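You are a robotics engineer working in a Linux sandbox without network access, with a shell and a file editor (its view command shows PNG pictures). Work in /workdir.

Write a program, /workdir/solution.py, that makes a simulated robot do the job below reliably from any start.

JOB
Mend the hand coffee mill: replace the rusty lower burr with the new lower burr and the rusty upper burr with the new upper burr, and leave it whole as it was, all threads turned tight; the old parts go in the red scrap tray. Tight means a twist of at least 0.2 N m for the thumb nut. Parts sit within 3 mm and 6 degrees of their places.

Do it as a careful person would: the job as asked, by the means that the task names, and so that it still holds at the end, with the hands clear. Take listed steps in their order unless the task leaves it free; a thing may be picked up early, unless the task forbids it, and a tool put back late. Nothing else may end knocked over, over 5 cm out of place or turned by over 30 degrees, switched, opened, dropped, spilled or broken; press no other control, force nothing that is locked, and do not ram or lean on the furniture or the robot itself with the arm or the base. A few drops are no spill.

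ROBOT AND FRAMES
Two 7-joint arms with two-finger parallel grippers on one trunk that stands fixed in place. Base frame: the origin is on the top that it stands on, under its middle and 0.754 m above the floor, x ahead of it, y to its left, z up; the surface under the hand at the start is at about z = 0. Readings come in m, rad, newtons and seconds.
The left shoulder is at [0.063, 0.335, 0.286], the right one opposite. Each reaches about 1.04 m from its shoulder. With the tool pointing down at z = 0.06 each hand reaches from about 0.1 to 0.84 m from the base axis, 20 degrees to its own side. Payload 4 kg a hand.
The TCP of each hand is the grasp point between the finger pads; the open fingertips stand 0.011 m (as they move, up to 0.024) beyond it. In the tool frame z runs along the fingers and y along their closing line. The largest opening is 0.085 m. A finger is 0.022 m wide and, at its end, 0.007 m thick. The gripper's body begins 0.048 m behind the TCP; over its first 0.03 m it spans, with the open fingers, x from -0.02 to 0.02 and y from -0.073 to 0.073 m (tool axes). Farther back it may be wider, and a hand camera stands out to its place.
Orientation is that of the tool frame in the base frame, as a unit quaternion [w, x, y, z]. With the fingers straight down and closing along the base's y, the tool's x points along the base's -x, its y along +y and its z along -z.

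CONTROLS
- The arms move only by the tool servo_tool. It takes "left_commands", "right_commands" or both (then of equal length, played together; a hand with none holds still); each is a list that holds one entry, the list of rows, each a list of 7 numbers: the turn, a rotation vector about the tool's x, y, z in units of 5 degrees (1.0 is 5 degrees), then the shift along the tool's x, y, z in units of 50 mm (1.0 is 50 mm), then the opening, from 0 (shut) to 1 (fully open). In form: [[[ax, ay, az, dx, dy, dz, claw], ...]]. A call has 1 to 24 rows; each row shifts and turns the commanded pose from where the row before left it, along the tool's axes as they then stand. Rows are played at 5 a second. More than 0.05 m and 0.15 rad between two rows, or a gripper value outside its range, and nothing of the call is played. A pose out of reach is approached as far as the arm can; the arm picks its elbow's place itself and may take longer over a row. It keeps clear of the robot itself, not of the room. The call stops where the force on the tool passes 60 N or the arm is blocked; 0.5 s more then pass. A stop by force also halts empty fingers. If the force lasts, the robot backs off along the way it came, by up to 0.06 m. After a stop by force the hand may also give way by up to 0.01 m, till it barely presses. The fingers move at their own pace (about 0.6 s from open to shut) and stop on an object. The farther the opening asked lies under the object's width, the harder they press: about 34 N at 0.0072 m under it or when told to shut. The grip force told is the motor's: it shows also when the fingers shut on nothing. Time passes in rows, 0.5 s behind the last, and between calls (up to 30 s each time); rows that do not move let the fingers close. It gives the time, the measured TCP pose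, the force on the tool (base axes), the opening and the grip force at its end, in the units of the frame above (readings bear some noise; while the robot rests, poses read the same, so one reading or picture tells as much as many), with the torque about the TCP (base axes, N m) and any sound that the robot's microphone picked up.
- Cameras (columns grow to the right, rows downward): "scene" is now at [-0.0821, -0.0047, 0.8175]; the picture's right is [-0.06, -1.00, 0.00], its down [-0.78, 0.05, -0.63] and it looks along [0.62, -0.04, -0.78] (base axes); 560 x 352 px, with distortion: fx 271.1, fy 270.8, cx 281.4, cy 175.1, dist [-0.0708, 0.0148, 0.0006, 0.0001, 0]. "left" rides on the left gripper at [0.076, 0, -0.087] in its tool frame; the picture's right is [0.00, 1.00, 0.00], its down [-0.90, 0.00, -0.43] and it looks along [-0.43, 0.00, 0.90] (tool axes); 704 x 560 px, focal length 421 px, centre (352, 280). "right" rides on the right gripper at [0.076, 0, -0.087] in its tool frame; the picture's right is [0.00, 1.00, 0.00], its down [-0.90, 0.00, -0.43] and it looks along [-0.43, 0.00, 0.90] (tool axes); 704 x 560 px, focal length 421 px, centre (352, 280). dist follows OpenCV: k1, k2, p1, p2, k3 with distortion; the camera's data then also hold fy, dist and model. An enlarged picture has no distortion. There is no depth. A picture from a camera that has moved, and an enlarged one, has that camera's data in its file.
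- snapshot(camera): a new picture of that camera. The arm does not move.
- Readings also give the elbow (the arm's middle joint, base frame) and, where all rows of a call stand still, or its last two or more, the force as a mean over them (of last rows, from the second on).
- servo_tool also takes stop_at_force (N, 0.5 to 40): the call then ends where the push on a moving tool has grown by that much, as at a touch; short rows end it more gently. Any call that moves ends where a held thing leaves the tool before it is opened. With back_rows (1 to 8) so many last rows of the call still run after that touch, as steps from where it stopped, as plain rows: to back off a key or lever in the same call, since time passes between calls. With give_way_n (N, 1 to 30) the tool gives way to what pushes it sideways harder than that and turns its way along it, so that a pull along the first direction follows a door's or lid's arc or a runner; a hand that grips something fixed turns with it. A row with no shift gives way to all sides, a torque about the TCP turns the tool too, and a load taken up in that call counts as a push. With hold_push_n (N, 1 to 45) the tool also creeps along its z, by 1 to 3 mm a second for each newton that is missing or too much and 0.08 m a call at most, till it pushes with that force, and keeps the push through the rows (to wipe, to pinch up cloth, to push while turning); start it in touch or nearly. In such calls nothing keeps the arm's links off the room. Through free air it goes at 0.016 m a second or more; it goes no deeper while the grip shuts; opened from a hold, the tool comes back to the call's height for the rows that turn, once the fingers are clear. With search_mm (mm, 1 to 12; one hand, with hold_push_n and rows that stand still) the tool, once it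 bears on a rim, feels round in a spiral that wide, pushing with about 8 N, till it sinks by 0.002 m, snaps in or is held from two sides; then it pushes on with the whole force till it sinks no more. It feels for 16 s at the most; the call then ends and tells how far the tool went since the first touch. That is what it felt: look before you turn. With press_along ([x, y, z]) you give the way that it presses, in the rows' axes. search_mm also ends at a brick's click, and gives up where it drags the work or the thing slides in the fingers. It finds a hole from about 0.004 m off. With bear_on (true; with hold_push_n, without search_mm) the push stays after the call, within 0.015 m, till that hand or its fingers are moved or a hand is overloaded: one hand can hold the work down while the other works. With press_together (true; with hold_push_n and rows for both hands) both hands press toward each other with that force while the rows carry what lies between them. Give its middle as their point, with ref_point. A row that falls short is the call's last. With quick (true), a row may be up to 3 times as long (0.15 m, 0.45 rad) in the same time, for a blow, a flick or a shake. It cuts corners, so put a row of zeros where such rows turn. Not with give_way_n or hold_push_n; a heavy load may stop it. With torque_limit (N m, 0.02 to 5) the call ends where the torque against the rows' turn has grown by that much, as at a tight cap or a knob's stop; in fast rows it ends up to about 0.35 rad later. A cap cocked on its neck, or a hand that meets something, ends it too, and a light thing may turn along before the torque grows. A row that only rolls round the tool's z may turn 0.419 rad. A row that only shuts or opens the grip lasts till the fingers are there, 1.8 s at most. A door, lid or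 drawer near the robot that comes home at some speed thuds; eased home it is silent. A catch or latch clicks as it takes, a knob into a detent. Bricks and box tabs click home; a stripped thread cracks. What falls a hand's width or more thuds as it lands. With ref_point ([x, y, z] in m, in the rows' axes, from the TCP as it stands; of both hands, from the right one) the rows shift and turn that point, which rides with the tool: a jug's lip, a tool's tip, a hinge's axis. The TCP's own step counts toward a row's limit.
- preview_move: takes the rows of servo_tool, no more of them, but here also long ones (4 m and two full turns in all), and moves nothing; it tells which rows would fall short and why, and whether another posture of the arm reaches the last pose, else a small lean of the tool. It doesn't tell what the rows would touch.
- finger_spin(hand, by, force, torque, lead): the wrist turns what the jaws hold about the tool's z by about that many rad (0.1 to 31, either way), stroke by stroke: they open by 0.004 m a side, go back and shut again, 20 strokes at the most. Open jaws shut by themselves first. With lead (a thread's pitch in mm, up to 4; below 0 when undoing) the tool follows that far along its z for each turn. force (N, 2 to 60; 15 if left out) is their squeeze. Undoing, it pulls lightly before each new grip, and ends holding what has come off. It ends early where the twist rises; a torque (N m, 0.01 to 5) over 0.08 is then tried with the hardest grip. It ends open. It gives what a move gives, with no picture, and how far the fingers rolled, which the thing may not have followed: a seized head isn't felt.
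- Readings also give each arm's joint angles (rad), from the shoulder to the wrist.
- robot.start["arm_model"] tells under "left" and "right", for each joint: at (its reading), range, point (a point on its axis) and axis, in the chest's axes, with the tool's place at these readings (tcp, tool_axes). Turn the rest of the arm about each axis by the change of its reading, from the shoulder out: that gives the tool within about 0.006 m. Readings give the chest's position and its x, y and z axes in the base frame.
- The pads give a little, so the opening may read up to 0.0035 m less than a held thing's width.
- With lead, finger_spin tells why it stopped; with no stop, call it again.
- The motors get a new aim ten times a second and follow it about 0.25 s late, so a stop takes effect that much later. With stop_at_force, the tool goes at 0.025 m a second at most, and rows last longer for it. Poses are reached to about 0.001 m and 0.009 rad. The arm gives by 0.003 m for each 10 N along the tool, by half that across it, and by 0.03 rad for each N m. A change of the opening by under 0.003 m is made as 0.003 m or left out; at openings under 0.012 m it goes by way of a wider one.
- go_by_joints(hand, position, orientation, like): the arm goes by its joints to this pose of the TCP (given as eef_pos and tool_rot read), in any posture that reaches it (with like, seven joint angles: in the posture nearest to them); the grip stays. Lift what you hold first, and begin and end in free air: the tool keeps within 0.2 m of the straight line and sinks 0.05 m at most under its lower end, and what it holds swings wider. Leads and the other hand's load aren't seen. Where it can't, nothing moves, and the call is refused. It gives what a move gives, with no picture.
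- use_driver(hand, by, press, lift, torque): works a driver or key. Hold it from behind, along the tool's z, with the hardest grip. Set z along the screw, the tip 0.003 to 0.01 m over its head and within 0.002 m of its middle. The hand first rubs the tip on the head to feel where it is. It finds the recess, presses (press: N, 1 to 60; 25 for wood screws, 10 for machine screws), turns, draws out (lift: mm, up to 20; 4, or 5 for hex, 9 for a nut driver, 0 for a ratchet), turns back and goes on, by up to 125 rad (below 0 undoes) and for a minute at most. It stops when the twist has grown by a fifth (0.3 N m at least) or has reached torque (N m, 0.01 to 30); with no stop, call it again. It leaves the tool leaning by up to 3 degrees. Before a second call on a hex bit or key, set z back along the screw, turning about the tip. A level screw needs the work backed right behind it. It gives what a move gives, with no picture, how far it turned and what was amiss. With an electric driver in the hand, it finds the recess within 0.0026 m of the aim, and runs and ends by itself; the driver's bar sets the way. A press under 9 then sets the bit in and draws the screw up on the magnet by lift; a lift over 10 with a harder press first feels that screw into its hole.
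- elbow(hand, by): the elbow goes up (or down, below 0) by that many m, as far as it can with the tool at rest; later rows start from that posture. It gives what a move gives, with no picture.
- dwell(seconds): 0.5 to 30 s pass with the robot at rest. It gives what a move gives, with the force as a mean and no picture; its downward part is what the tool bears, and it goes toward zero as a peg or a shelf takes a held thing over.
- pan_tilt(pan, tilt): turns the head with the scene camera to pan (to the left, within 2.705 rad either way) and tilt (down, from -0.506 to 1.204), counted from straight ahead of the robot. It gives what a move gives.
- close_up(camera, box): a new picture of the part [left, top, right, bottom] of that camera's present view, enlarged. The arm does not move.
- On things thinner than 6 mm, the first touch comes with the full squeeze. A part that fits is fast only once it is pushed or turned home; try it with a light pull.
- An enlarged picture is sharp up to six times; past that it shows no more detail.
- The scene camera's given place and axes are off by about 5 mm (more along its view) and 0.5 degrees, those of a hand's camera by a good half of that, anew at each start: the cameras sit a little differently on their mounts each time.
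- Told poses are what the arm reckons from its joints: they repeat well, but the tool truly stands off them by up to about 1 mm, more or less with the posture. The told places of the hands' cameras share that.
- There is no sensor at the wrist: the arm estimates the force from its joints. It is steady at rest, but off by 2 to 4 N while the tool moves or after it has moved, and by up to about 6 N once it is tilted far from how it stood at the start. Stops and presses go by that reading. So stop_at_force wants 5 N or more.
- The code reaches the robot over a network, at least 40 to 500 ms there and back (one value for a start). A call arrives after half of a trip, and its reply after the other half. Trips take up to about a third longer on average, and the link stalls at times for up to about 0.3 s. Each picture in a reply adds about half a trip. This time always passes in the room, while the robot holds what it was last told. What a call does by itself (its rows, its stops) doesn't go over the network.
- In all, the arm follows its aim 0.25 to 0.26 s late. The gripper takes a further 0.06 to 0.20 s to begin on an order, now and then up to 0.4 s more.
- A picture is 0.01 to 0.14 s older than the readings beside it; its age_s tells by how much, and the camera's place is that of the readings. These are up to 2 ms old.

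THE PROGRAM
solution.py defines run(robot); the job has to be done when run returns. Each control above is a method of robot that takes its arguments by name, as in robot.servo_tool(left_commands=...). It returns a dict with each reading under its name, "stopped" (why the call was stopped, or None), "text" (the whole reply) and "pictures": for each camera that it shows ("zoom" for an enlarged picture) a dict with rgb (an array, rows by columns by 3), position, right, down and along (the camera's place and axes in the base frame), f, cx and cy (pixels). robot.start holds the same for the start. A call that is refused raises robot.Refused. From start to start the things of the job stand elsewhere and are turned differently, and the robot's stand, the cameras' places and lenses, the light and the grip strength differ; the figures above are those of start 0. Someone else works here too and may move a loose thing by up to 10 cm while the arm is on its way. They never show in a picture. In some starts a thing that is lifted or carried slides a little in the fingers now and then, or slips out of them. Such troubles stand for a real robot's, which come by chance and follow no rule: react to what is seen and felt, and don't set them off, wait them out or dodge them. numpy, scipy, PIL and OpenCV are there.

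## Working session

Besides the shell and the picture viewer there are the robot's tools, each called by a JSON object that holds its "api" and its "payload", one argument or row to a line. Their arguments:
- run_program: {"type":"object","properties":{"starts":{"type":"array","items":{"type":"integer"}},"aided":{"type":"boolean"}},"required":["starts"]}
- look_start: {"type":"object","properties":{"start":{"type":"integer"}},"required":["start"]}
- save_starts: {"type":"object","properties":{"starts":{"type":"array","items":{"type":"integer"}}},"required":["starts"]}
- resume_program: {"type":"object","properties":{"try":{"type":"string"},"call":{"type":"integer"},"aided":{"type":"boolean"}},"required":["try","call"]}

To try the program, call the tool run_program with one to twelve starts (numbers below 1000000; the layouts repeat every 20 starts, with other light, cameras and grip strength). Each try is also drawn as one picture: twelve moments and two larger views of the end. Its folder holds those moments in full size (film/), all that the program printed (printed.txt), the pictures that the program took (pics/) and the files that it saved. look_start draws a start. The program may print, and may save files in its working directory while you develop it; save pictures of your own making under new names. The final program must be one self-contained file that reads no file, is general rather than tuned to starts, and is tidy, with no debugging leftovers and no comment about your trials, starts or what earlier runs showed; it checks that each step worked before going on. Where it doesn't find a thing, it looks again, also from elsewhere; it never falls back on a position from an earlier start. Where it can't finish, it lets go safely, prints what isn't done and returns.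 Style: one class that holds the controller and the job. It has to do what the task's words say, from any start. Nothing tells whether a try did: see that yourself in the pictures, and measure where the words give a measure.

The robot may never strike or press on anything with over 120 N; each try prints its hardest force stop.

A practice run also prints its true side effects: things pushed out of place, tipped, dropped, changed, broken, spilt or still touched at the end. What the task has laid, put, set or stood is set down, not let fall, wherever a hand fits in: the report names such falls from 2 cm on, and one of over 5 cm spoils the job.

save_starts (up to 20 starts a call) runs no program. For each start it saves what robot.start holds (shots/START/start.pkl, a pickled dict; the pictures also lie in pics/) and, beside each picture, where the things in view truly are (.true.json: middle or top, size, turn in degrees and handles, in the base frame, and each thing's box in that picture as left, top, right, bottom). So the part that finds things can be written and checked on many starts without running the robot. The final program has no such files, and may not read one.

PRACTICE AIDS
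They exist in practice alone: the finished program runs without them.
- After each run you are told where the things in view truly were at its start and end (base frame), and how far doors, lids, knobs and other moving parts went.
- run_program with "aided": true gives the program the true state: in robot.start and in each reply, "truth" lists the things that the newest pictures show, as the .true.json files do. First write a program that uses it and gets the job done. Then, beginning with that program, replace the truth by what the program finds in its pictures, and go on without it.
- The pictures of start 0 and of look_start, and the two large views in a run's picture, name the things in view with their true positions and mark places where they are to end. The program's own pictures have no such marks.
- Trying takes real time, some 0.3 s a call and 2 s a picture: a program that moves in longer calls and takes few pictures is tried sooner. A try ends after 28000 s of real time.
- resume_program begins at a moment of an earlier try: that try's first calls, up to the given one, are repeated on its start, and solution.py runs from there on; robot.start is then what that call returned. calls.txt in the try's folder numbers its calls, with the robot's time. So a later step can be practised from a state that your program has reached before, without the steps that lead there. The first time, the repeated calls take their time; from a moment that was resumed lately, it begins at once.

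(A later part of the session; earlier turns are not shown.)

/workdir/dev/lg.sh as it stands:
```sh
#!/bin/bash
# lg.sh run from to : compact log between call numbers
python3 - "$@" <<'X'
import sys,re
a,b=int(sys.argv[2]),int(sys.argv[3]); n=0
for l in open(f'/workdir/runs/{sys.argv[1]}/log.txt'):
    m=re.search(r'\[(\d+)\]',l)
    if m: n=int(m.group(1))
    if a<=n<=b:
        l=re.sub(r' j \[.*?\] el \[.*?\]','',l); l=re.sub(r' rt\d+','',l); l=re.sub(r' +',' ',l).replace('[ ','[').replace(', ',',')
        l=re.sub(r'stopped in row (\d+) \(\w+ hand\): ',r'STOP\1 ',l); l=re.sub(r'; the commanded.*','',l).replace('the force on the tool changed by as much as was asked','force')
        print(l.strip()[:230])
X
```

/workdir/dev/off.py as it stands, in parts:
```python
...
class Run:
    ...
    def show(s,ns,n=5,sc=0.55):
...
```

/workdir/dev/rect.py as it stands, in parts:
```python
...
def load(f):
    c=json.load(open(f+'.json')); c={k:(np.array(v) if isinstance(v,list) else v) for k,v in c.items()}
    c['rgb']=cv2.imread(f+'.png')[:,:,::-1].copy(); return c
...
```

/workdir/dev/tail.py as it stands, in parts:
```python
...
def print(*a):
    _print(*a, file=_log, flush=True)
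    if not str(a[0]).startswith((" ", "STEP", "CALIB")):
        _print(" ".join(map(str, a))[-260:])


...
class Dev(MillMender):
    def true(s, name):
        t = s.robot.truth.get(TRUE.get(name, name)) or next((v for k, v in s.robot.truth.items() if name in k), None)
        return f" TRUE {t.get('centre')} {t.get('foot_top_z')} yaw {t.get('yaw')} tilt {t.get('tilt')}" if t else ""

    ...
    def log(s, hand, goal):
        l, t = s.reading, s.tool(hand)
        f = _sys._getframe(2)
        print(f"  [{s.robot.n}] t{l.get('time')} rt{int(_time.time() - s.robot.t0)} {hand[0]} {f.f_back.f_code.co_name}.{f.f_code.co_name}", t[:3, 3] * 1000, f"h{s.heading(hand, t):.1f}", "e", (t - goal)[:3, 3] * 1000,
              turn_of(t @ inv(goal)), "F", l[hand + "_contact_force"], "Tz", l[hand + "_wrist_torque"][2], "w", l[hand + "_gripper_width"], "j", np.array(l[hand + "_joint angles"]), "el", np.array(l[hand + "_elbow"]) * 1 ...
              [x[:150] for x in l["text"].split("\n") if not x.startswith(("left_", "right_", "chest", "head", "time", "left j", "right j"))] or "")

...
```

View /workdir/runs/017_start55/film.png

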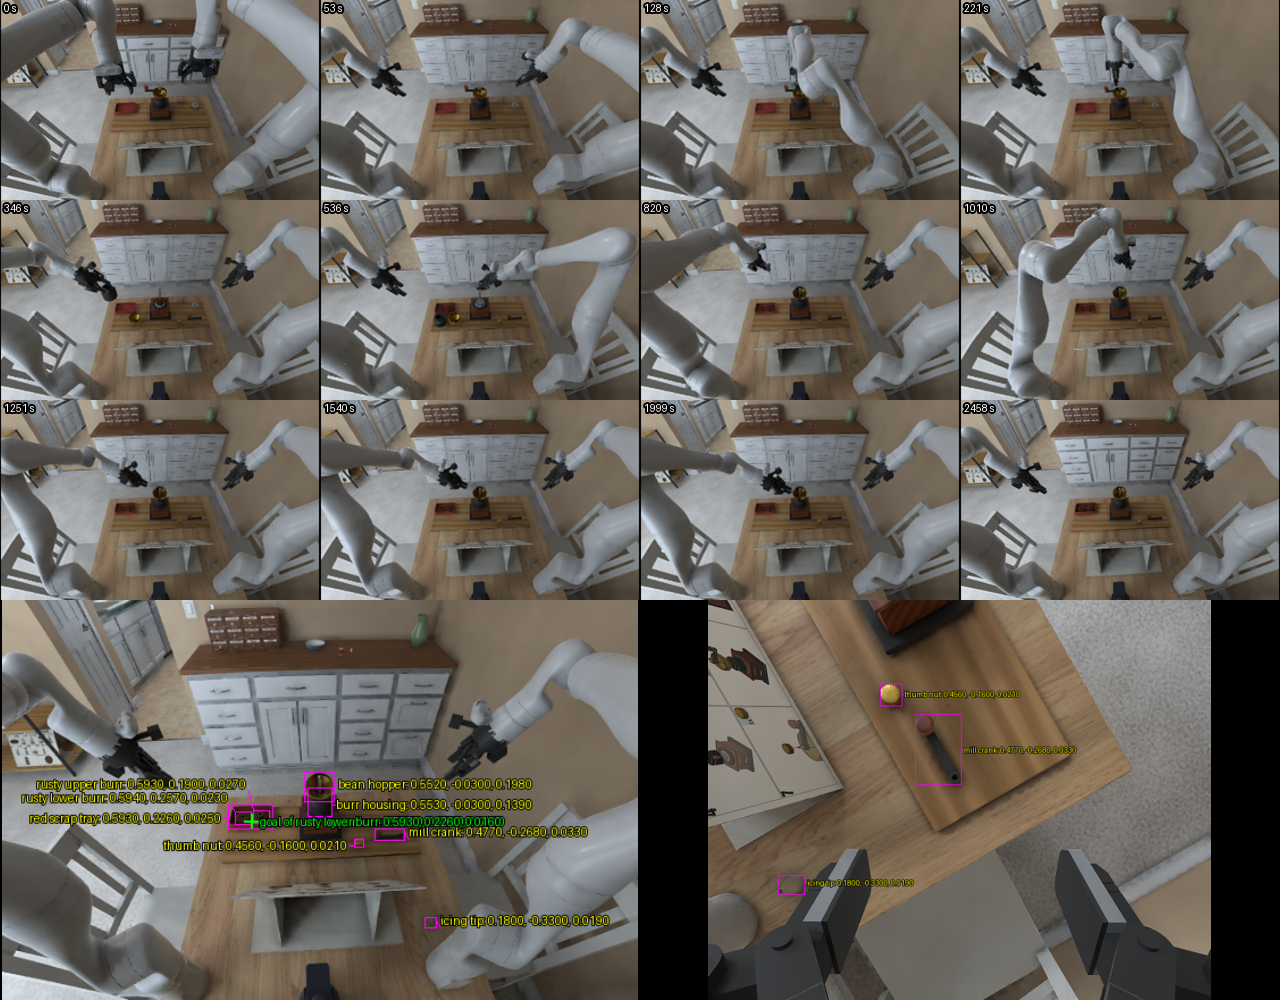

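```bash
cd /workdir && grep -n "Mishap\|STEP" runs/017_start58/log.txt | tail -18 | cut -c1-150; dev/lg.sh 017_start58 203 232 | cut -c1-250;  dev/lg.sh 017_start58 355 370 | cut -c1-250
```

```text
140:STEP bring ('left', 'rusty upper burr', 'tray') call 154 cpu 7
161:STEP bring ('left', 'rusty lower burr', 'tray') call 176 cpu 8
182:STEP bring ('right', 'new lower burr', 'mill') call 198 cpu 8
208:Mishap: the new lower burr did not go onto its seat.
243:STEP bring ('right', 'new upper burr', 'mill') call 269 cpu 15
264:STEP bring ('left', 'housing', 'mill') call 289 cpu 16
286:STEP bring ('left', 'hopper', 'mill') call 310 cpu 16
308:STEP bring ('right', 'crank', 'mill') call 331 cpu 17
331:STEP bring ('right', 'thumb nut', 'mill') call 355 cpu 17
342:Mishap: the fingers met something above the thumb nut.
354:Mishap: the fingers met something above the thumb nut.
366:Mishap: the fingers met something above the thumb nut.
378:Mishap: the fingers met something above the thumb nut.
390:Mishap: the fingers met something above the thumb nut.
445:Mishap: the hopper could not be measured.
502:Mishap: the thumb nut slipped out of the fingers.
564:Mishap: the hopper could not be measured.
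565:STEP withdraw () call 698 cpu 44
FIT [203] new lower burr sup 0.95 col 1.00 teeth 0.0297 [512.6 -329.7 8.7] lean 18.1 yaw -0.6 moved [1.9 -2.8 0.4] TRUE [0.512,-0.332,0.015] [-0.002,0.032] yaw 160.0 tilt 18
[204] t423.1 r travel.move [510.4 -343.2 73.6] h70.9 e [-0.1 -0.6 -0.1] [0. 0.1 -0.1] F [-1.1,-0.3,-0.5] Tz -0.14 w 0.0739
[205] t426.9 r close_in.feel [510.6 -342.8 28.6] h70.8 e [0.1 -0.2 -0.1] [-0.1 0.2 -0.2] F [0.6,0.0,0.7] Tz 0.17 w 0.0739
[206] t428.7 r grip.fingers [510.7 -342.8 28.8] h70.9 e [0.2 -0.2 0.1] [-0.1 0.1 -0. ] F [0.8,0.2,0.7] Tz 0.2 w 0.0541
[207] t430.8 r lift.feel [510.6 -342.7 61.8] h70.8 e [0.1 -0.1 -0.2] [-0.1 0.2 -0.1] F [-0.9,0.5,-2.6] Tz -0.29 w 0.0541
[208] t433.2 r travel.move [510.1 -342.6 309.9] h70.9 e [-0.4 0. -0.1] [-0.2 0.2 0. ] F [0.3,-0.6,-2.5] Tz 0.05 w 0.0541
[209] t435.9 r find.travel [453.7 -116.8 309.6] h70.1 e [-0.4 0.1 -0.4] [0. 0. 0.1] F [-0.3,-0.4,-2.7] Tz 0.04 w 0.0541
FIT [210] base sup 0.73 col 0.95 [504.7 20.9 11. ] lean 0.1 yaw 0.0 moved [0.5 0.2 -1. ] TRUE [0.508,0.02,0.131] [0.012,0.25] yaw 90.0 tilt 0
FIT [211] new lower burr sup 0.95 col 1.00 teeth 0.0454 [456.3 -111. 286.8] lean 0.3 yaw 70.1 moved [0.4 -0.3 0.4] TRUE [0.456,-0.111,0.293] [0.286,0.299] yaw 159.0 tilt 0
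[212] t438.3 r travel.move [501.2 15.2 309.4] h69.7 e [-0.6 0.1 -0.6] [-0.1 -0.2 -0.3] F [-1.7,-1.0,-1.9] Tz -0.26 w 0.0541
[213] t439.3 r travel.move [501.6 15. 286.5] h69.7 e [-0.2 -0.1 -0.3] [-0.1 -0.2 -0.3] F [-2.0,1.8,-1.2] Tz -0.14 w 0.0541
[214] t440.4 r thread_on.feel [501.7 15.4 278.3] h69.9 e [-0.1 0.3 0.2] [-0.2 -0.2 -0.1] F [-2.7,0.4,-1.2] Tz -0.09 w 0.0541
[215] t441.3 r thread_on.move [501.6 14.9 277.2] h69.8 e [-0.2 0. 0.1] [-0.2 -0.1 -0.2] F [-2.6,0.3,-1.5] Tz -0.12 w 0.0541
[217] t452.3 r lower.feel [502.3 15.8 143.6] h70.2 e [0.5 0.9 7.9] [0.2 -0.1 0.2] F [0.4,-0.6,1.2] Tz 0.03 w 0.0541 ["STOP24 force
[218] t457.9 r put.thread_on [502.4 14.7 143.4] h70.2 e [0.6 -0.2 -0.2] [0.4 -0.2 0.2] F [0.6,0.3,0.3] Tz 0.08 w 0.0541 ['the right tool went since the first touch: [0.0,-0.0009,0.0]','STOP3 it sank and bears again,or is held from
[219] t459.2 r lower.feel [502.4 14.7 143.4] h70.2 e [0. 0. 7.6] [0.1 -0.1 -0. ] F [0.1,0.3,0.2] Tz 0.04 w 0.0541 ["STOP3 force
[220] t464.3 r put.thread_on [503.2 15.6 143.3] h70.1 e [0.8 0.9 -0.1] [-0.1 0.1 -0.2] F [0.4,-0.6,0.7] Tz 0.08 w 0.0541 ['the right tool went since the first touch: [0.0009,0.0009,0.0]','STOP3 it sank and bears again,or is held f
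[221] t465.8 r lower.feel [503.1 15.5 143.3] h70.2 e [-0.1 -0.1 7.5] [0.1 -0.1 0.2] F [0.6,-0.5,0.5] Tz 0.13 w 0.0541 ["STOP4 force
[222] t472.1 r put.thread_on [502.4 14.4 143.3] h70.8 e [-0.8 -1.2 0. ] [0.4 -0.2 0.7] F [0.5,-0.3,-0.9] Tz 0.0 w 0.0541 ['the right tool went since the first touch: [-0.0006,-0.001,-0.0001]','STOP3 it sank and bears again,or is h
[223] t473.4 r lower.feel [502.4 14.4 143.3] h70.6 e [0. 0. 7.6] [0.1 -0. -0.2] F [-0.2,-0.7,-0.9] Tz -0.01 w 0.0541 ["STOP3 force
[224] t481.0 r put.thread_on [502.1 15.2 143. ] h70.8 e [-0.3 0.8 -0.3] [0.1 -0.2 0. ] F [0.2,0.7,-0.9] Tz -0.03 w 0.0541 ['the right tool went since the first touch: [-0.0004,0.0006,0.0]','STOP3 it sank and bears again,or is held
Mishap: the new lower burr did not go onto its seat.
[226] t487.9 r lift.feel [501.7 15.4 282. ] h70.9 e [-0.4 0.2 1.3] [-0.1 -0.1 0.1] F [-0.6,1.4,-3.2] Tz -0.34 w 0.0541
[227] t489.8 r travel.move [501.5 15.4 311.4] h71.0 e [-0.6 0.2 1.4] [-0.1 -0.1 0.2] F [-0.5,0.2,-2.3] Tz 0.03 w 0.0541
[230] t497.6 r put.travel [622.1 -199.6 309.9] h159.8 e [0.5 0. -0.1] [-0.1 -0.2 -0.2] F [-1.6,0.8,-3.5] Tz 0.12 w 0.0541
FIT [232] new lower burr sup 0.85 col 0.96 teeth 0.0585 [635.3 -204.1 286.9] lean 44.5 yaw 159.9 moved [2.8 -1.1 -2.1] TRUE [0.631,-0.204,0.291] [0.267,0.315] yaw -110.0 tilt 44
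FIT [355] crank sup 0.78 col 0.94 [504. 21. 224.4] lean 0.0 yaw -92.1 moved [-0.3 -0.4 0.4] TRUE [0.507,0.064,0.245] [0.221,0.268] yaw 88.0 tilt 2
MISFIT crank 0.32 axis [504. 21. 12.] lean 0.0 yaw -0.0
STEP bring ('right','thumb nut','mill') call 355 cpu 17
[356] t756.5 r find.travel [404.3 -109.3 310.2] h69.6 e [0.2 -0.6 0.2] [-0.2 -0.1 -0.4] F [1.2,0.6,0.8] Tz 0.0 w 0.036
[357] t758.2 r travel.move [403.8 -108.8 98.6] h70.0 e [-0.3 -0.1 -0.6] [-0.3 -0. 0. ] F [-2.0,-1.0,0.9] Tz 0.16 w 0.0419
FIT [358] thumb nut sup 0.10 col 0.00 [410.6 -102. 11.9] lean 0.0 yaw 70.0 moved [6.5 6.7 -0.1] TRUE [0.449,-0.082,0.021] [0.012,0.03] yaw 34.0 tilt 0
FIT [360] thumb nut sup 0.81 col 1.00 [448.6 -80.8 11.7] lean 0.0 yaw -0.0 moved [0.3 -0.8 -0.3] TRUE [0.449,-0.082,0.021] [0.012,0.03] yaw 34.0 tilt 0
[361] t761.1 r travel.move [403.4 -109.1 310. ] h70.2 e [-0.7 -0.4 -0. ] [-0.2 -0.1 0.2] F [-1.0,0.7,-1.0] Tz -0.07 w 0.0419
[362] t762.4 r find.travel [448.6 -80.7 309.6] h70.2 e [-0. 0.1 -0.4] [-0.3 -0. 0.2] F [-1.2,-1.9,-0.6] Tz -0.11 w 0.0419
[363] t764.0 r travel.move [448.8 -80.8 99.3] h70.0 e [0.2 0. 0.1] [0.3 -0.1 0. ] F [-3.4,-1.1,1.5] Tz 0.06 w 0.0419 ['heard: thud']
FIT [364] thumb nut sup 0.66 col 1.00 [448.5 -80.8 11.9] lean 0.0 yaw -0.0 moved [-0.1 0. -0.1] TRUE [0.449,-0.082,0.021] [0.012,0.03] yaw 34.0 tilt 0
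[365] t765.4 r travel.move [451.4 -77.6 95.4] h70.4 e [2.9 3.2 11. ] [2.5 -1.2 0.4] F [-2.4,-1.2,18.5] Tz 0.11 w 0.0419
[366] t766.5 r close_in.feel [452.3 -77.1 94.9] h70.4 e [3.8 3.7 55.5] [3.6 -1.8 0.4] F [0.1,-2.2,1.3] Tz -0.04 w 0.0419 ["STOP3 force
Mishap: the fingers met something above the thumb nut.
[367] t768.8 r back_off.feel [450.9 -78.6 134. ] h70.4 e [2.4 2.2 -0.9] [3.2 -1.7 0.4] F [-1.7,0.3,-0.7] Tz -0.19 w 0.0419
[368] t771.1 r travel.move [447.2 -88.6 308.4] h70.5 e [-1.3 -7.8 -1.6] [3. -1.5 0.5] F [-1.7,1.8,-0.9] Tz 0.15 w 0.0419
[369] t772.9 r look_at.travel [441.7 -107.7 409.3] h69.9 e [0.6 -0.1 -0.3] [-0.2 0.3 -0.1] F [-0.6,0.2,-1.9] Tz 0.06 w 0.0419
```

```bash
cd /workdir && dev/lg.sh 017_start58 430 462 | cut -c1-230; cd dev; cat > t1.py <<'X'
from off import *
r=Run('017_start58')
ns=[n for n in sorted(r.views) if 355<=n<=372 or 428<=n<=458]
print(ns)
r.show(ns[:15],5,0.55)
X
python3 t1.py
```

```text
[430] t887.6 r look_at.travel [378.6 -277.8 312.6] h70.0 e [0.1 -0. 0.6] [-0.2 0.1 -0. ] F [-1.5,-1.4,0.0] Tz -0.32 w 0.0419
[436] t908.6 r find.travel [448.2 -80.8 310.3] h-125.0 e [0.3 -0.4 0.3] [-0.1 0. 0. ] F [-1.3,-0.3,-0.4] Tz 0.16 w 0.0419
[437] t910.2 r travel.move [447.9 -80. 97.8] h-125.0 e [-0. 0.4 -0.6] [-0.1 0. 0. ] F [-1.5,0.4,0.5] Tz 0.08 w 0.0419
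FIT [438] thumb nut sup 0.82 col 1.00 [448.5 -80.6 11.6] lean 0.0 yaw -0.0 moved [-0.1 -0.3 -0.4] TRUE [0.449,-0.082,0.021] [0.012,0.03] yaw 34.0 tilt 0
[439] t911.5 r travel.move [448.7 -80.3 83.6] h-125.0 e [0.1 0.3 -0.5] [0.1 0. 0. ] F [-1.9,0.0,-1.6] Tz 0.19 w 0.0419
[440] t915.3 r close_in.feel [448.5 -80.4 39.2] h-125.0 e [-0.1 0.2 0.1] [0.1 0. 0. ] F [-0.2,-1.1,-1.1] Tz 0.08 w 0.0419
[441] t917.1 r grip.fingers [448.6 -80.4 39.6] h-125.0 e [0. 0.2 0.5] [0.2 -0.2 0. ] F [-0.3,-1.2,-0.9] Tz 0.06 w 0.0277
[442] t919.1 r lift.feel [448.2 -80.8 69.6] h-125.0 e [-0.4 -0.2 0.1] [0.1 0. 0. ] F [-0.8,-0.1,-0.5] Tz 0.06 w 0.0277
[443] t921.8 r travel.move [448.6 -80.3 310.3] h-125.0 e [0. 0.3 0.3] [0.2 -0.1 0. ] F [-1.5,-2.1,-0.6] Tz 0.14 w 0.0277
[444] t932.4 r find.travel [503.7 20.3 309.8] h69.8 e [-0.3 -0.6 -0.2] [0.2 0.3 -0.2] F [-0.4,-0.8,-2.6] Tz 0.02 w 0.0277
FIT [445] hopper sup 0.37 col 0.33 [504.5 13.2 163.7] lean 0.0 yaw -90.2 moved [-0.4 -9.8 -0.3] TRUE [0.504,0.018,0.199] [0.148,0.249] yaw 125.0 tilt 26
FIT [447] hopper sup 0.38 col 0.31 [504.5 13.2 163.5] lean 0.0 yaw 0.0 moved [0.7 6. -0.5] TRUE [0.504,0.018,0.199] [0.148,0.249] yaw 125.0 tilt 26
FIT [448] hopper sup 0.36 col 0.73 [487.4 -13.8 163.9] lean 0.0 yaw -0.0 moved [5.6 4.8 -0.1] TRUE [0.504,0.018,0.199] [0.148,0.249] yaw 125.0 tilt 26
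[450] t939.3 r look_at.travel [422.2 -122.3 409.5] h-0.1 e [-0. -0.1 -0.1] [0. -0.1 -0.1] F [-2.3,-0.8,-0.3] Tz 0.18 w 0.0277
FIT [452] hopper sup 0.44 col 0.88 [505.1 12.8 164.4] lean 0.0 yaw 0.0 moved [-0.1 0.6 0.4] TRUE [0.504,0.018,0.199] [0.148,0.249] yaw 125.0 tilt 26
FIT [453] hopper sup 0.43 col 0.89 [505.1 12.8 164.3] lean 0.0 yaw -0.0 moved [-0.2 0.5 0.3] TRUE [0.504,0.018,0.199] [0.148,0.249] yaw 125.0 tilt 26
[456] t950.4 r look_at.travel [502.2 -448.3 410.1] h90.2 e [0. -0.5 0.5] [0.1 0. 0.2] F [-0.1,-1.4,-1.6] Tz -0.04 w 0.0277
[458] t953.5 r travel.move [501.7 -127.6 409. ] h90.1 e [-0.5 0.2 -0.6] [-0. 0.1 0.1] F [-2.5,-2.0,-0.3] Tz -0.32 w 0.0277
FIT [460] hopper sup 0.52 col 0.91 [504.3 9.2 164. ] lean 0.0 yaw 0.0 moved [-1.9 -3.2 -0. ] TRUE [0.504,0.018,0.199] [0.148,0.249] yaw 125.0 tilt 26
[461] t957.6 r find.travel [504.1 9.6 309.7] h69.9 e [-0.1 0.6 -0.3] [0.1 -0.1 -0.1] F [-1.8,-1.1,-0.2] Tz 0.21 w 0.0277
FIT [462] hopper sup 0.37 col 0.64 [501.8 13.6 164. ] lean 0.0 yaw 0.0 moved [-2.5 4.4 0. ] TRUE [0.504,0.018,0.199] [0.148,0.249] yaw 125.0 tilt 26
[355, 358, 359, 360, 364, 370, 372, 429, 431, 438, 445, 446, 447, 448, 451, 452, 453, 457]
```

View /tmp/a.png

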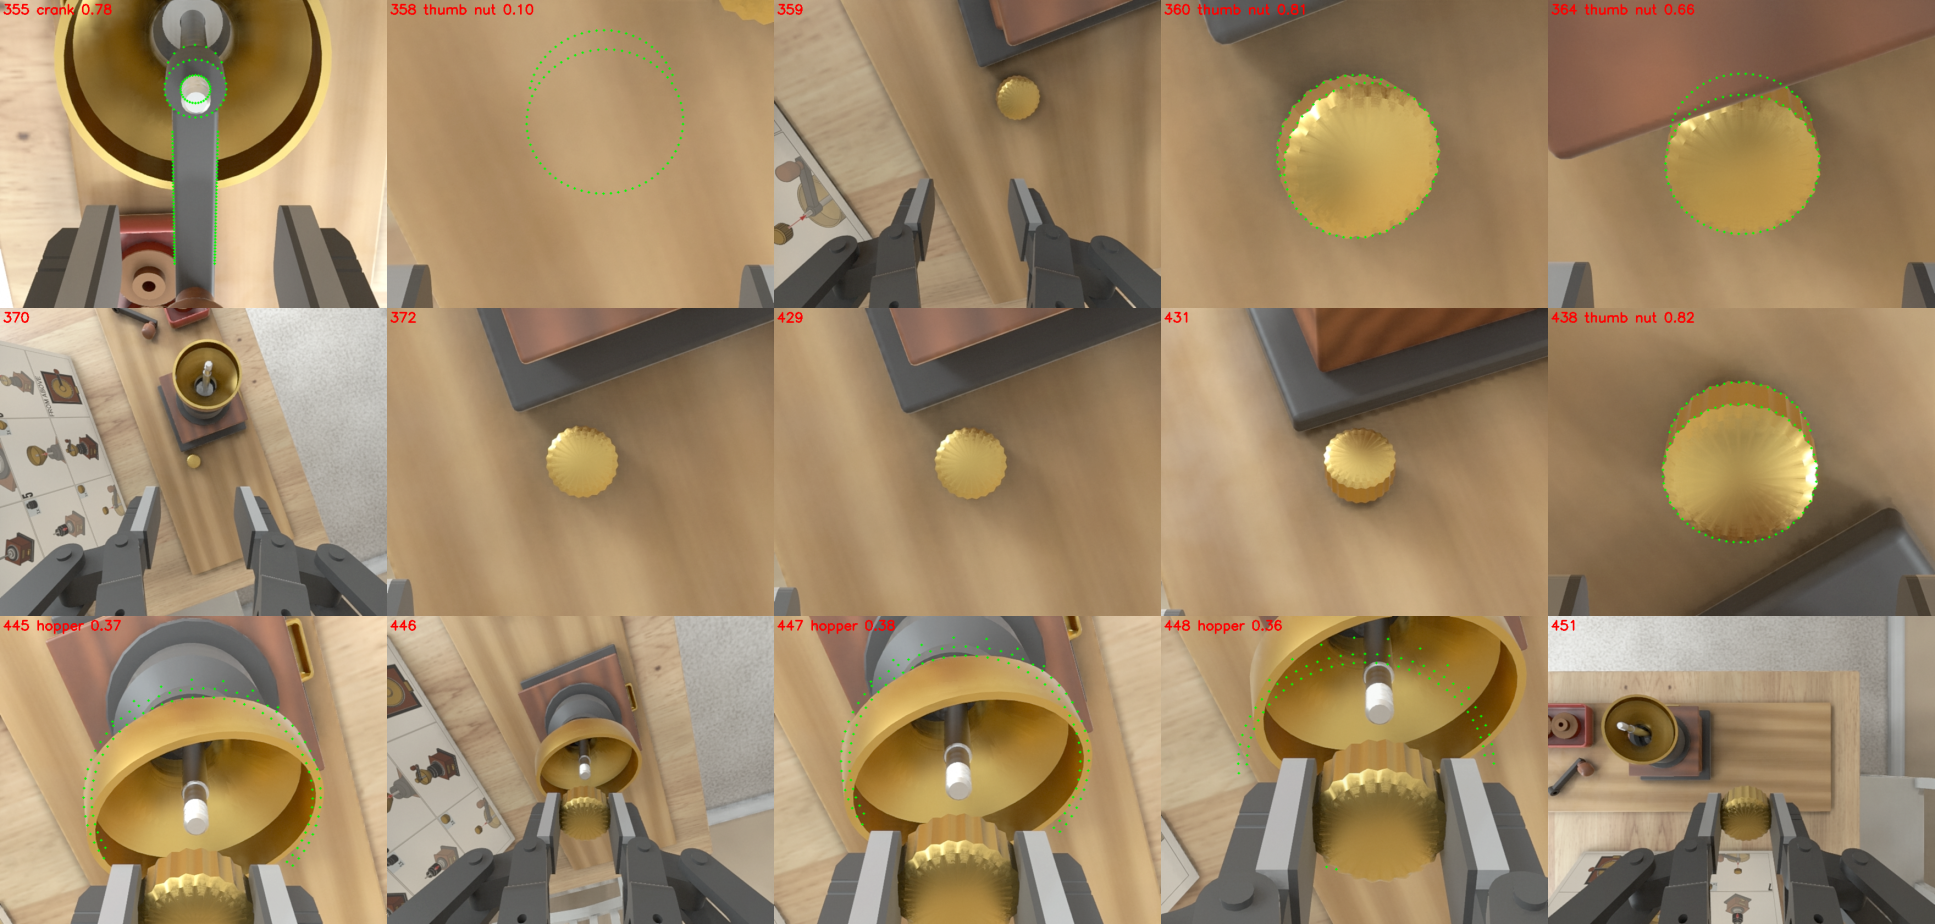

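```bash
cd /workdir && n=$(grep -n "STEP bring ('right', 'thumb nut', 'mill')" runs/017_start59/log.txt | head -1| cut -d: -f1); sed -n "$((n-9)),$((n+52))p" runs/017_start59/log.txt | sed 's/ j \[.*el \[[^]]*\]//; s/  */ /g; s/ rt[0-9]*//' | cut -c1-215; echo; dev/lg.sh 017_start4 211 220
```

```text
 FIT [308] crank sup 0.82 col 1.00 [506.3 19.1 282. ] lean 2.1 yaw -89.7 moved [ 0.1 -0.5 0.1] TRUE [0.506, 0.062, 0.305] [0.283, 0.327] yaw 90.0 tilt 0
 [309] t672.5 r travel.move [505.7 39.5 290.3] h-89.8 e [ 0. 0.1 -0.6] [ 0.1 -0.3 0.1] F [0.4, 0.2, -1.0] Tz 0.01 w 0.0139 
 [310] t673.7 r thread_on.feel [506. 38.6 282.2] h-89.7 e [ 0.3 -0.8 -0.4] [ 0.1 -0.1 0.2] F [-0.6, 1.5, -0.8] Tz 0.02 w 0.0139 
 [311] t674.7 r thread_on.move [504.7 39.5 280.6] h-89.7 e [-0.5 -0.6 -1. ] [ 0.1 -0.1 0.2] F [0.5, -0.9, -0.2] Tz -0.04 w 0.0139 
 [312] t679.4 r lower.feel [505.1 39.6 249.9] h-89.7 e [-0.1 -0.5 0.9] [ 0.2 -0.2 0.2] F [-0.5, 3.1, 0.5] Tz 0.1 w 0.0139 
 [313] t680.6 r let_go.fingers [505.4 39. 248. ] h-89.7 e [ 0.2 -1.1 -1. ] [0.2 0.3 0.2] F [0.6, -0.2, 0.4] Tz -0.06 w 0.036 
 [314] t681.7 r travel.move [505.1 39.4 310.4] h-89.8 e [-0.6 -1.1 -0.1] [ 0.2 -0.1 -0.2] F [0.6, 0.8, -0.8] Tz -0.07 w 0.036 
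 FIT [315] crank sup 0.80 col 0.94 [505.2 20.1 224.3] lean 0.0 yaw -89.6 moved [-0.5 0.6 0.3] TRUE [0.505, 0.065, 0.244] [0.219, 0.269] yaw 90.0 tilt 3
 MISFIT crank 0.06 axis [505.3 20. 12. ] lean 0.0 yaw -0.0
STEP bring ('right', 'thumb nut', 'mill') call 315 cpu 10
 [316] t691.8 r find.travel [ 405. -110.9 309.8] h69.8 e [-0. -0.5 -0.2] [-0.2 -0.1 -0.2] F [-0.5, 0.1, 0.3] Tz 0.03 w 0.036 
 [317] t693.6 r travel.move [ 404.8 -110.4 99.3] h69.8 e [-0.2 -0. 0. ] [-0.2 -0.1 -0.2] F [-0.6, -0.9, 1.0] Tz 0.02 w 0.042 
 FIT [318] thumb nut sup 0.83 col 1.00 [ 405. -110.4 11.8] lean 0.0 yaw 69.8 moved [-0.1 -0. -0.2] TRUE [0.405, -0.11, 0.021] [0.012, 0.03] yaw 30.0 tilt 0
 [319] t695.3 r travel.move [ 405.1 -110.8 84.3] h69.8 e [ 0.1 -0.4 0. ] [-0.2 -0.1 -0.2] F [-1.3, 0.6, 0.1] Tz 0.13 w 0.042 
 [320] t699.2 r close_in.feel [ 404.9 -110.5 39.8] h69.8 e [-0.1 -0.1 0.5] [-0.2 -0.1 -0.2] F [-0.8, 0.8, 1.8] Tz 0.03 w 0.042 
 [321] t700.6 r grip.fingers [ 404.8 -110.6 39.8] h69.8 e [-0.2 -0.2 0.5] [-0.2 -0.1 -0.2] F [-0.9, 0.8, 1.9] Tz 0.02 w 0.0275 
 [322] t702.8 r lift.feel [ 404.9 -110.9 69.8] h69.8 e [-0.1 -0.5 0.3] [-0.2 -0.1 -0.2] F [-0.3, 0.4, -1.2] Tz -0.09 w 0.0275 
 [323] t705.5 r travel.move [ 404.9 -111.3 310.1] h69.8 e [-0.1 -0.9 0.1] [-0.2 -0.1 -0.2] F [-0.5, -0.7, -0.5] Tz 0.05 w 0.0275 
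 [324] t707.5 r travel.move [505.2 19.4 309.6] h69.8 e [-0.1 -0.4 -0.4] [-0.2 -0.1 -0.2] F [-1.5, 0.1, -1.1] Tz 0.04 w 0.0275 
 FIT [325] hopper sup 0.83 col 0.82 [504.9 19.3 164.1] lean 0.0 yaw -89.9 moved [-0.1 -0.2 0.1] TRUE [0.505, 0.019, 0.191] [0.164, 0.218] yaw 88.0 tilt 0
 FIT [326] thumb nut sup 0.77 col 1.00 [505.2 19.3 281.8] lean 0.5 yaw 69.8 moved [-0.2 -0.2 0.2] TRUE [0.505, 0.019, 0.291] [0.282, 0.301] yaw 30.0 tilt 0
 [327] t709.3 r travel.move [504.9 20.3 292.4] h69.8 e [-0.6 0.1 0.6] [-0.2 0.1 -0.2] F [-0.5, 1.0, -0.4] Tz -0.02 w 0.0275 
 [328] t710.5 r thread_on.feel [505.1 19.3 282.1] h69.8 e [-0.4 -0.9 -0.1] [-0.2 0.1 -0.2] F [-1.1, 0.0, 0.5] Tz 0.06 w 0.0275 
 [329] t711.4 r thread_on.move [506.2 20.4 280.7] h69.8 e [ 0.2 -0.9 -0.5] [-0.2 0.1 -0.2] F [-0.7, -0.2, -0.9] Tz 0.07 w 0.0275 
 [330] t713.6 r lower.feel [505.8 20.1 275.6] h69.8 e [-0.2 -1.2 7.4] [-0.2 0.1 -0.2] F [-0.7, -0.5, 0.3] Tz 0.02 w 0.0275 ["stopped in row 7 (right hand): the force on the tool changed by as much as was asked; the 
 [331] t731.4 r put.thread_on [504.9 19.7 270.1] h68.2 e [-1.1 -1.6 -5.5] [ 0.4 -0.2 -1.8] F [-5.6, -2.3, 6.9] Tz 0.05 w 0.0275 ['the right tool went since the first touch: [-0.0001, -0.0002, -0.0004]']
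 [332] t732.6 r lower.feel [504.9 19.7 270.1] h68.2 e [0. 0. 2.3] [-0. 0. 0.] F [-6.0, -2.6, 9.7] Tz 0.04 w 0.0275 
 [333] t734.2 r let_go.fingers [504.9 19.7 270.1] h68.2 e [0. 0. 2.3] [-0. 0. 0.] F [-1.4, 0.3, -0.7] Tz -0.02 w 0.042 
 [334] t735.3 r travel.move [506.4 20. 325.7] h69.6 e [ 1.1 -0. -4.8] [-0. 0.3 -0.4] F [0.0, 1.0, 0.4] Tz -0.07 w 0.042 
 FIT [335] thumb nut sup 0.82 col 1.00 [504.8 20.3 242.8] lean 0.0 yaw 68.2 moved [-0.5 0.2 -0.2] TRUE [0.505, 0.02, 0.252] [0.243, 0.261] yaw 30.0 tilt 0
 MISFIT thumb nut 0.04 axis [504.9 20.2 12. ] lean 0.0 yaw -0.0
STEP fasten ('right',) call 335 cpu 11
 [336] t736.8 r travel.move [506.5 21.2 325.2] h69.5 e [ 1.7 0.9 -5.3] [-0.2 0.3 -0.5] F [0.1, 0.9, -0.1] Tz -0.15 w 0.042 
 FIT [337] thumb nut sup 0.82 col 1.00 [505.2 20.2 243.1] lean 0.0 yaw 68.2 moved [ 0.4 -0. 0.1] TRUE [0.505, 0.02, 0.252] [0.243, 0.261] yaw 30.0 tilt 0
 MISFIT thumb nut 0.02 axis [505.2 20.2 12. ] lean 0.0 yaw -0.0
 [338] t738.2 r travel.move [506.7 20. 310.7] h69.5 e [ 1.5 -0.2 -4.8] [-0.2 0.3 -0.5] F [-0.4, 0.0, 1.1] Tz 0.04 w 0.042 
 [339] t742.1 r close_in.feel [506.5 20.7 265.1] h69.5 e [ 1.3 0.5 -5.4] [-0.2 0.3 -0.5] F [-0.5, -0.2, 0.2] Tz 0.05 w 0.042 
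 [340] t743.1 r stroke.fingers [506.6 20.8 265.3] h69.5 e [ 1.4 0.6 -5.2] [-0.2 0.3 -0.5] F [-0.5, -0.2, 0.2] Tz 0.06 w 0.042 
 [341] t745.6 r stroke.roll [506.4 20.2 264.9] h189.9 e [ 1.2 -0. -5.6] [-0.4 0.2 -0.1] F [-0.4, -0.1, 0.1] Tz 0.0 w 0.042 
 [342] t746.8 r grip.fingers [506.4 20.9 264.7] h189.8 e [ 1.2 0.7 -5.8] [-0.2 0.2 -0.2] F [-0.5, 0.1, 0.5] Tz -0.06 w 0.0275 
 [343] t752.1 r stroke.roll [505.5 21.5 264. ] h-110.6 e [ 0.3 1.3 -5.5] [ 0.2 -0. -0.6] F [-5.6, -1.8, 0.6] Tz -0.1 w 0.0275 
 [344] t753.7 r stroke.fingers [505.6 21.7 264.2] h-110.5 e [ 0.4 1.5 -5.3] [ 0.3 -0.1 -0.5] F [-0.8, 0.0, 0.6] Tz -0.02 w 0.0423 
 [345] t759.8 r stroke.roll [505.8 20.8 263.6] h189.8 e [ 0.6 0.6 -5.9] [-0.4 0.1 -0.2] F [-0.4, 0.2, -0.1] Tz -0.1 w 0.0423 
 [346] t761.2 r grip.fingers [505.8 20.8 264.2] h189.6 e [ 0.6 0.6 -5.3] [-0.4 0.1 -0.4] F [-0.8, -0.2, 1.4] Tz -0.02 w 0.0275 
 [347] t766.5 r stroke.roll [505.5 21. 263.1] h-110.6 e [ 0.3 0.8 -5.3] [ 0. 0. -0.6] F [-5.6, -2.3, -0.9] Tz -0.06 w 0.0275 
 [348] t768.7 r stroke.fingers [505.6 21. 263.2] h-111.0 e [ 0.4 0.8 -5.2] [ 0.2 -0. -1. ] F [-0.3, 0.6, 0.0] Tz -0.04 w 0.0423 
 [349] t774.2 r stroke.roll [506.9 21.1 262.4] h189.9 e [ 1.7 0.9 -6. ] [-0.2 -0.1 -0.1] F [0.1, -0.6, -1.1] Tz 0.04 w 0.0423 
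 [350] t776.0 r grip.fingers [506.6 20.9 262.1] h189.8 e [ 1.4 0.7 -6.3] [-0.3 -0. -0.2] F [-1.2, -2.5, 0.2] Tz -0.01 w 0.0275 
 [351] t781.5 r stroke.roll [505.6 21.7 261.1] h-110.1 e [ 0.4 1.5 -6.3] [ 0.2 -0.1 -0.1] F [-2.2, 1.6, 1.0] Tz -0.03 w 0.0275 
 [352] t782.7 r stroke.fingers [505.9 20.7 261.4] h-109.9 e [ 0.7 0.5 -6. ] [-0.3 -0.1 0. ] F [-1.0, -0.2, 1.3] Tz -0.02 w 0.0423 
 [353] t788.1 r stroke.roll [506.7 21.3 261.6] h189.9 e [ 1.5 1.1 -5.8] [-0.2 -0. -0.1] F [0.1, -0.4, -0.7] Tz -0.05 w 0.0423 
 [354] t789.3 r grip.fingers [506.4 21.1 261.1] h189.6 e [ 1.2 0.9 -6.3] [-0.4 0.1 -0.4] F [0.1, -2.9, 0.5] Tz -0.03 w 0.0275 
 [355] t794.8 r stroke.roll [505.7 21.5 260.1] h-110.1 e [ 0.5 1.3 -6.2] [ 0.2 -0. -0.1] F [-1.5, 1.5, 1.1] Tz -0.11 w 0.0275 
 [356] t796.0 r stroke.fingers [506. 20.9 259.2] h-110.2 e [ 0.8 0.7 -7.1] [-0.3 -0. -0.2] F [-0.1, 0.8, -0.6] Tz -0.05 w 0.0423 
 [357] t801.4 r stroke.roll [506.2 21. 259.3] h190.0 e [ 1. 0.8 -7. ] [-0.2 0.1 -0. ] F [-0.5, 0.8, 0.1] Tz 0.04 w 0.0423 
 [358] t802.8 r grip.fingers [506.2 21.1 259.4] h189.8 e [ 1. 0.9 -6.9] [-0.4 0.1 -0.2] F [1.7, 0.4, 1.0] Tz 0.11 w 0.0275 
 [359] t808.1 r stroke.roll [506.2 22.1 259.4] h-110.0 e [ 1. 1.9 -5.9] [-0.1 0.2 0. ] F [-0.1, 0.8, 1.4] Tz 0.04 w 0.0275 
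TWIST 0.3 True ['fingers rolled: 0.035', 'stopped: the twist at the wrist rose to the torque asked for'] gap 0.0 [-30.0, -22.0]
TWIST 0.4 True ['fingers rolled: 0.017', 'stopped: the twist at the wrist rose to the torque asked for'] gap 0.0 [-38.0, -21.0]
 [364] t834.3 r travel.move [506.1 21.7 310.2] h-129.1 e [-0.5 -0.2 0.2] [-0.1 -0.2 0. ] F [-1.5, -0.2, -1.4] Tz 0.04 w 0.0411 
 [369] t849.4 r measure_crank.travel [496.8 -8.4 373.5] h69.9 e [-0.4 0.7 -0. ] [-0. 0.2 -0.1] F [-1.8, 0.2, -0.3] Tz -0.11 w 0.0411 
 TURNED board [505.3 20.5 224. ] lean 0.0 yaw 159.0 [(0.75, 159), (0.73, 159), (0.6, 160), (0.4, 6), (0.39, 2)]

[211] t441.5 l travel.move [544.5 314.8 310.4] h-90.0 e [-0.4 0.5 0.4] [0.2 -0.1 0. ] F [1.1,1.2,-0.3] Tz -0.24 w 0.0744
[212] t443.6 l stand_by.travel [449.6 370.5 360.1] h-60.0 e [-0.4 0.5 0.1] [-0.1 -0. -0. ] F [2.3,-0.2,0.1] Tz -0.26 w 0.0744
[213] t445.8 r find.travel [456.4 -253.3 310.2] h65.2 e [-0.3 0.8 0.2] [-0. -0.2 0.2] F [0.3,1.8,0.6] Tz -0.62 w 0.0361
[214] t448.1 r travel.move [457.5 -254.3 95.4] h65.2 e [0.8 -0.2 0.4] [0.1 -0.2 0.2] F [0.1,1.2,-0.2] Tz -0.49 w 0.0739
FIT [215] new lower burr sup 0.87 col 1.00 teeth 0.0452 [460. -247.1 11.5] lean 0.0 yaw 0.0 moved [0.5 1.1 -0.5] TRUE [0.46,-0.247,0.019] [0.012,0.025] yaw -100.0 tilt 0
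[216] t449.5 r travel.move [458.2 -253.3 81.7] h60.1 e [1.5 -0.6 2.2] [-0.1 -0. 0.1] F [1.4,2.2,-0.9] Tz -0.26 w 0.0739
[217] t451.1 r close_in.feel [458.1 -253.5 81.7] h60.1 e [1.4 -0.8 47.2] [-0.1 -0. 0.1] F [1.6,3.0,-0.9] Tz -0.22 w 0.0739 ['right hand out of reach,approached as far as the arm can: row 1 (row 1: joint 7 at its end (1 is at the s
Mishap: the fingers met something above the new lower burr.
[218] t453.2 r back_off.feel [457.1 -253.8 121. ] h60.1 e [-1. -0.3 -0.7] [-0. 0. -0.] F [-0.1,2.2,0.0] Tz -0.55 w 0.0739
[219] t454.9 r travel.move [456.7 -253. 309.4] h59.9 e [-1.4 0.5 -0.6] [-0. -0. -0.1] F [0.3,1.7,0.1] Tz -0.35 w 0.0739
[220] t457.5 r look_at.travel [452.2 -274.4 409. ] h69.7 e [0.1 -0. -0.1] [0.1 -0. -0.3] F [2.4,1.2,0.8] Tz -0.14 w 0.0739
```

```bash
cd /workdir && python3 - <<'X'
import json,glob,pickle,numpy as np
for t in json.load(open(glob.glob('shots/0/pics/*scene*.true.json')[0])): 
    print({k:v for k,v in t.items() if k!='box'})
# moves by the other person: consecutive truths of a part on the bench
for d in sorted(glob.glob('runs/01[2-7]_*/log.pkl')):
    V,F,S=pickle.load(open(d,'rb')); last={}
    for n in sorted(V):
        for k,t in V[n]['truth'].items():
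            c=t.get('centre')
            if c is None: continue
            c=np.array(c)
            if k in last:
                n0,c0,y0=last[k]
                if c[2]<0.135 and abs(c[2]-c0[2])<0.013 and 0.008<np.linalg.norm(c-c0)<0.12 and '015' not in d and '016' not in d: print(d[5:17],k,n0,n,c0,c,y0,t.get('yaw'),t.get('tilt'))
            last[k]=n,c,t.get('yaw')
X
```

```text
Traceback (most recent call last):
  File "<stdin>", line 3, in <module>
AttributeError: 'str' object has no attribute 'items'
```

```bash
cd /workdir && grep " r [a-z_]*\.[a-z]* " runs/017_start4/log.txt | awk -F'[][]' '$2>=104 && $2<=226' | sed 's/ e \[.* j / j /; s/  */ /g; s/ rt[0-9]*//' | cut -c1-150;  python3 - <<'X'
import json,glob,pickle,numpy as np
j=json.load(open(glob.glob('shots/0/pics/*scene*.true.json')[0]))
print(str(j)[:2500])
s=pickle.load(open('shots/0/start.pkl','rb'))
print([ (x.get('range')) for x in s['arm_model']['right']['joints']] if 'joints' in s['arm_model']['right'] else s['arm_model']['right'].keys())
for d in sorted(glob.glob('runs/01[2347]_*/log.pkl')):
    V,F,S=pickle.load(open(d,'rb')); last={}
    for n in sorted(V):
        for k,t in V[n]['truth'].items():
            c=t.get('centre')
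            if c is None: continue
            c=np.array(c)
            if k in last:
                n0,c0,y0=last[k]
                if c[2]<0.135 and abs(c[2]-c0[2])<0.013 and 0.008<np.linalg.norm(c-c0)<0.12: print(d[5:17],k,n0,n,c0,c,y0,t.get('yaw'),t.get('tilt'))
            last[k]=n,c,t.get('yaw')
X
```

```text
 [104] t224.6 r travel.move [ 384.2 -259.4 310.5] h-90.2 j [ 0.7 0.1 0.6 1.8 -0. 1.3 -1.7] el [ 8.7 -31.5 70.6] 
 [108] t237.6 r look_at.travel [ 377. -281.9 409.1] h70.2 j [-0.1 -0.1 0.1 1.7 -0.4 1.5 1.5] el [ 2.7 -33.2 70.5] 
 [110] t240.6 r travel.move [ 378.2 -282.8 374.7] h70.0 j [-0.1 -0.1 0.1 1.8 -0.4 1.4 1.6] el [ 3.3 -33.2 70.6] 
 [112] t244.2 r look_at.travel [ 316.6 -453.2 311.3] h69.8 j [-1.2 0.4 -0.1 1.9 -0.6 1.7 2.5] el [ 10.8 -47.3 67.9] 
 [117] t266.2 r find.travel [ 386.1 -262.2 309.8] h-89.8 j [ 0. 0.1 -0.2 1.8 0.1 1.3 -1.8] el [ 9.2 -33.5 70.5] 
 [118] t267.8 r travel.move [ 386.1 -262.4 96.7] h-89.8 j [ 0.1 0.4 -0.2 2.2 0.2 0.6 -2. ] el [ 22.8 -31.9 67.1] 
 [120] t269.5 r travel.move [ 385.8 -262.9 310.7] h-89.8 j [ 0.1 0.1 -0.2 1.8 0. 1.3 -1.8] el [ 9.1 -33.4 70.5] 
 [124] t282.3 r stand_by.travel [ 450.2 -369.7 359.6] h59.8 j [-0.5 0.1 -0.1 1.7 -0.4 1.3 1.6] el [ 10.2 -36. 70.3] 
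 [213] t445.8 r find.travel [ 456.4 -253.3 310.2] h65.2 j [-0.7 0.2 -0.3 2. -0.9 1.1 2.1] el [ 11.8 -38.9 69.8] 
 [214] t448.1 r travel.move [ 457.5 -254.3 95.4] h65.2 j [-0.8 0.8 -0.4 2.2 -1.3 0.6 2.8] el [ 26.8 -53.5 58.9] 
 [216] t449.5 r travel.move [ 458.2 -253.3 81.7] h60.1 j [-0.6 0.8 -0.2 2.3 -1.6 0.7 3.1] el [ 29.8 -49.7 59. ] 
 [217] t451.1 r close_in.feel [ 458.1 -253.5 81.7] h60.1 j [-0.6 0.8 -0.2 2.3 -1.6 0.7 3.1] el [ 30.1 -49. 59.1] ['right hand out of reach, approached
 [218] t453.2 r back_off.feel [ 457.1 -253.8 121. ] h60.1 j [-0.6 0.6 -0.2 2.3 -1.5 0.8 2.9] el [ 26.6 -46.9 62.6] 
 [219] t454.9 r travel.move [ 456.7 -253. 309.4] h59.9 j [-0.6 0.1 -0.1 2.1 -1. 1.1 2.1] el [ 10.8 -36.6 70.2] 
 [220] t457.5 r look_at.travel [ 452.2 -274.4 409. ] h69.7 j [-0.3 0.1 -0.1 1.5 -0.4 1.5 1.4] el [ 9.8 -34.6 70.5] 
 [222] t459.6 r travel.move [ 451.7 -273.9 374.6] h69.9 j [-0.3 0.1 -0.1 1.6 -0.4 1.4 1.5] el [ 10. -34.7 70.4] 
 [224] t462.9 r look_at.travel [ 390.2 -444.1 311.4] h70.1 j [-1.1 0.4 -0.2 1.8 -0.7 1.6 2.4] el [ 13.2 -48.9 66.9] 
 [226] t467.9 r find.travel [ 457.6 -252.8 310.5] h60.1 j [-0.7 0.2 -0.4 2.1 -0.9 1. 2. ] el [ 10.3 -37.6 70.2] 
{'time_s': 0.0, 'things': [{'name': 'new lower burr', 'centre': [0.486, -0.175, 0.019], 'size': [0.054, 0.054, 0.013], 'yaw': 176.0, 'tilt': 0, 'foot_top_z': [0.012, 0.025], 'box': [311, 183, 327, 197]}, {'name': 'new upper burr', 'centre': [0.545, -0.25, 0.023], 'size': [0.054, 0.054, 0.022], 'yaw': 90.0, 'tilt': 0, 'foot_top_z': [0.012, 0.034], 'box': [329, 169, 344, 183]}, {'name': 'burr housing', 'centre': [0.505, 0.02, 0.139], 'size': [0.078, 0.078, 0.07], 'yaw': 90.0, 'tilt': 0, 'foot_top_z': [0.104, 0.174], 'box': [252, 158, 275, 183]}, {'name': 'bean hopper', 'centre': [0.505, 0.02, 0.191], 'size': [0.09, 0.09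, 0.054], 'yaw': 90.0, 'tilt': 0, 'foot_top_z': [0.164, 0.218], 'box': [247, 140, 277, 166]}, {'name': 'mill crank', 'centre': [0.505, 0.064, 0.246], 'size': [0.105, 0.026, 0.044], 'yaw': 90.0, 'tilt': 0, 'foot_top_z': [0.224, 0.268], 'box': [229, 137, 265, 151]}, {'name': 'thumb nut', 'centre': [0.505, 0.02, 0.247], 'size': [0.028, 0.028, 0.018], 'yaw': 90.0, 'tilt': 0, 'foot_top_z': [0.238, 0.256], 'box': [256, 138, 266, 148]}, {'name': 'rusty upper burr', 'centre': [0.505, 0.02, 0.14], 'size': [0.054, 0.054, 0.022], 'yaw': 90.0, 'tilt': 0, 'foot_top_z': [0.129, 0.151]}, {'name': 'mill scrap', 'top': [0.545, 0.275, 0.016], 'size': [0.144, 0.084], 'yaw': 90.0}, {'name': 'coffee mill leaflet', 'centre': [0.175, 0.02, 0.133], 'size': [0.42, 0.193, 0.265], 'yaw': 90.0, 'tilt': 0, 'foot_top_z': [0.0, 0.265], 'box': [162, 245, 364, 321]}, {'name': 'coffee mill base', 'centre': [0.508, 0.02, 0.131], 'size': [0.15, 0.155, 0.238], 'yaw': 90.0, 'tilt': 0, 'foot_top_z': [0.012, 0.25], 'box': [244, 151, 288, 208]}]}
dict_keys(['at', 'range', 'point', 'axis', 'slides', 'tcp', 'tool_axes'])
013_start16/ new upper burr 199 207 [ 0.545 -0.25   0.023] [ 0.521 -0.186  0.023] 90.0 89.0 0
013_start16/ thumb nut 317 325 [ 0.384 -0.087  0.021] [ 0.467 -0.109  0.021] 37.0 56.0 0
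013_start3/l bean hopper 266 274 [0.475 0.141 0.039] [0.428 0.141 0.039] 90.0 91.0 0
013_start6/l bean hopper 261 269 [0.474 0.139 0.039] [0.462 0.138 0.039] 90.0 76.0 0
013_start6/l bean hopper 271 277 [0.462 0.138 0.039] [0.454 0.138 0.039] 76.0 74.0 0
017_start4/l bean hopper 290 300 [0.426 0.19  0.039] [0.394 0.193 0.039] 91.0 93.0 0
017_start4/l thumb nut 349 359 [ 0.405 -0.111  0.021] [ 0.43  -0.148  0.021] 31.0 36.0 180
017_start58/ thumb nut 250 258 [ 0.405 -0.109  0.021] [ 0.449 -0.082  0.021] 31.0 34.0 0
017_start6/l mill crank 305 318 [ 0.435 -0.246  0.033] [ 0.432 -0.278  0.033] 90.0 96.0 2
```

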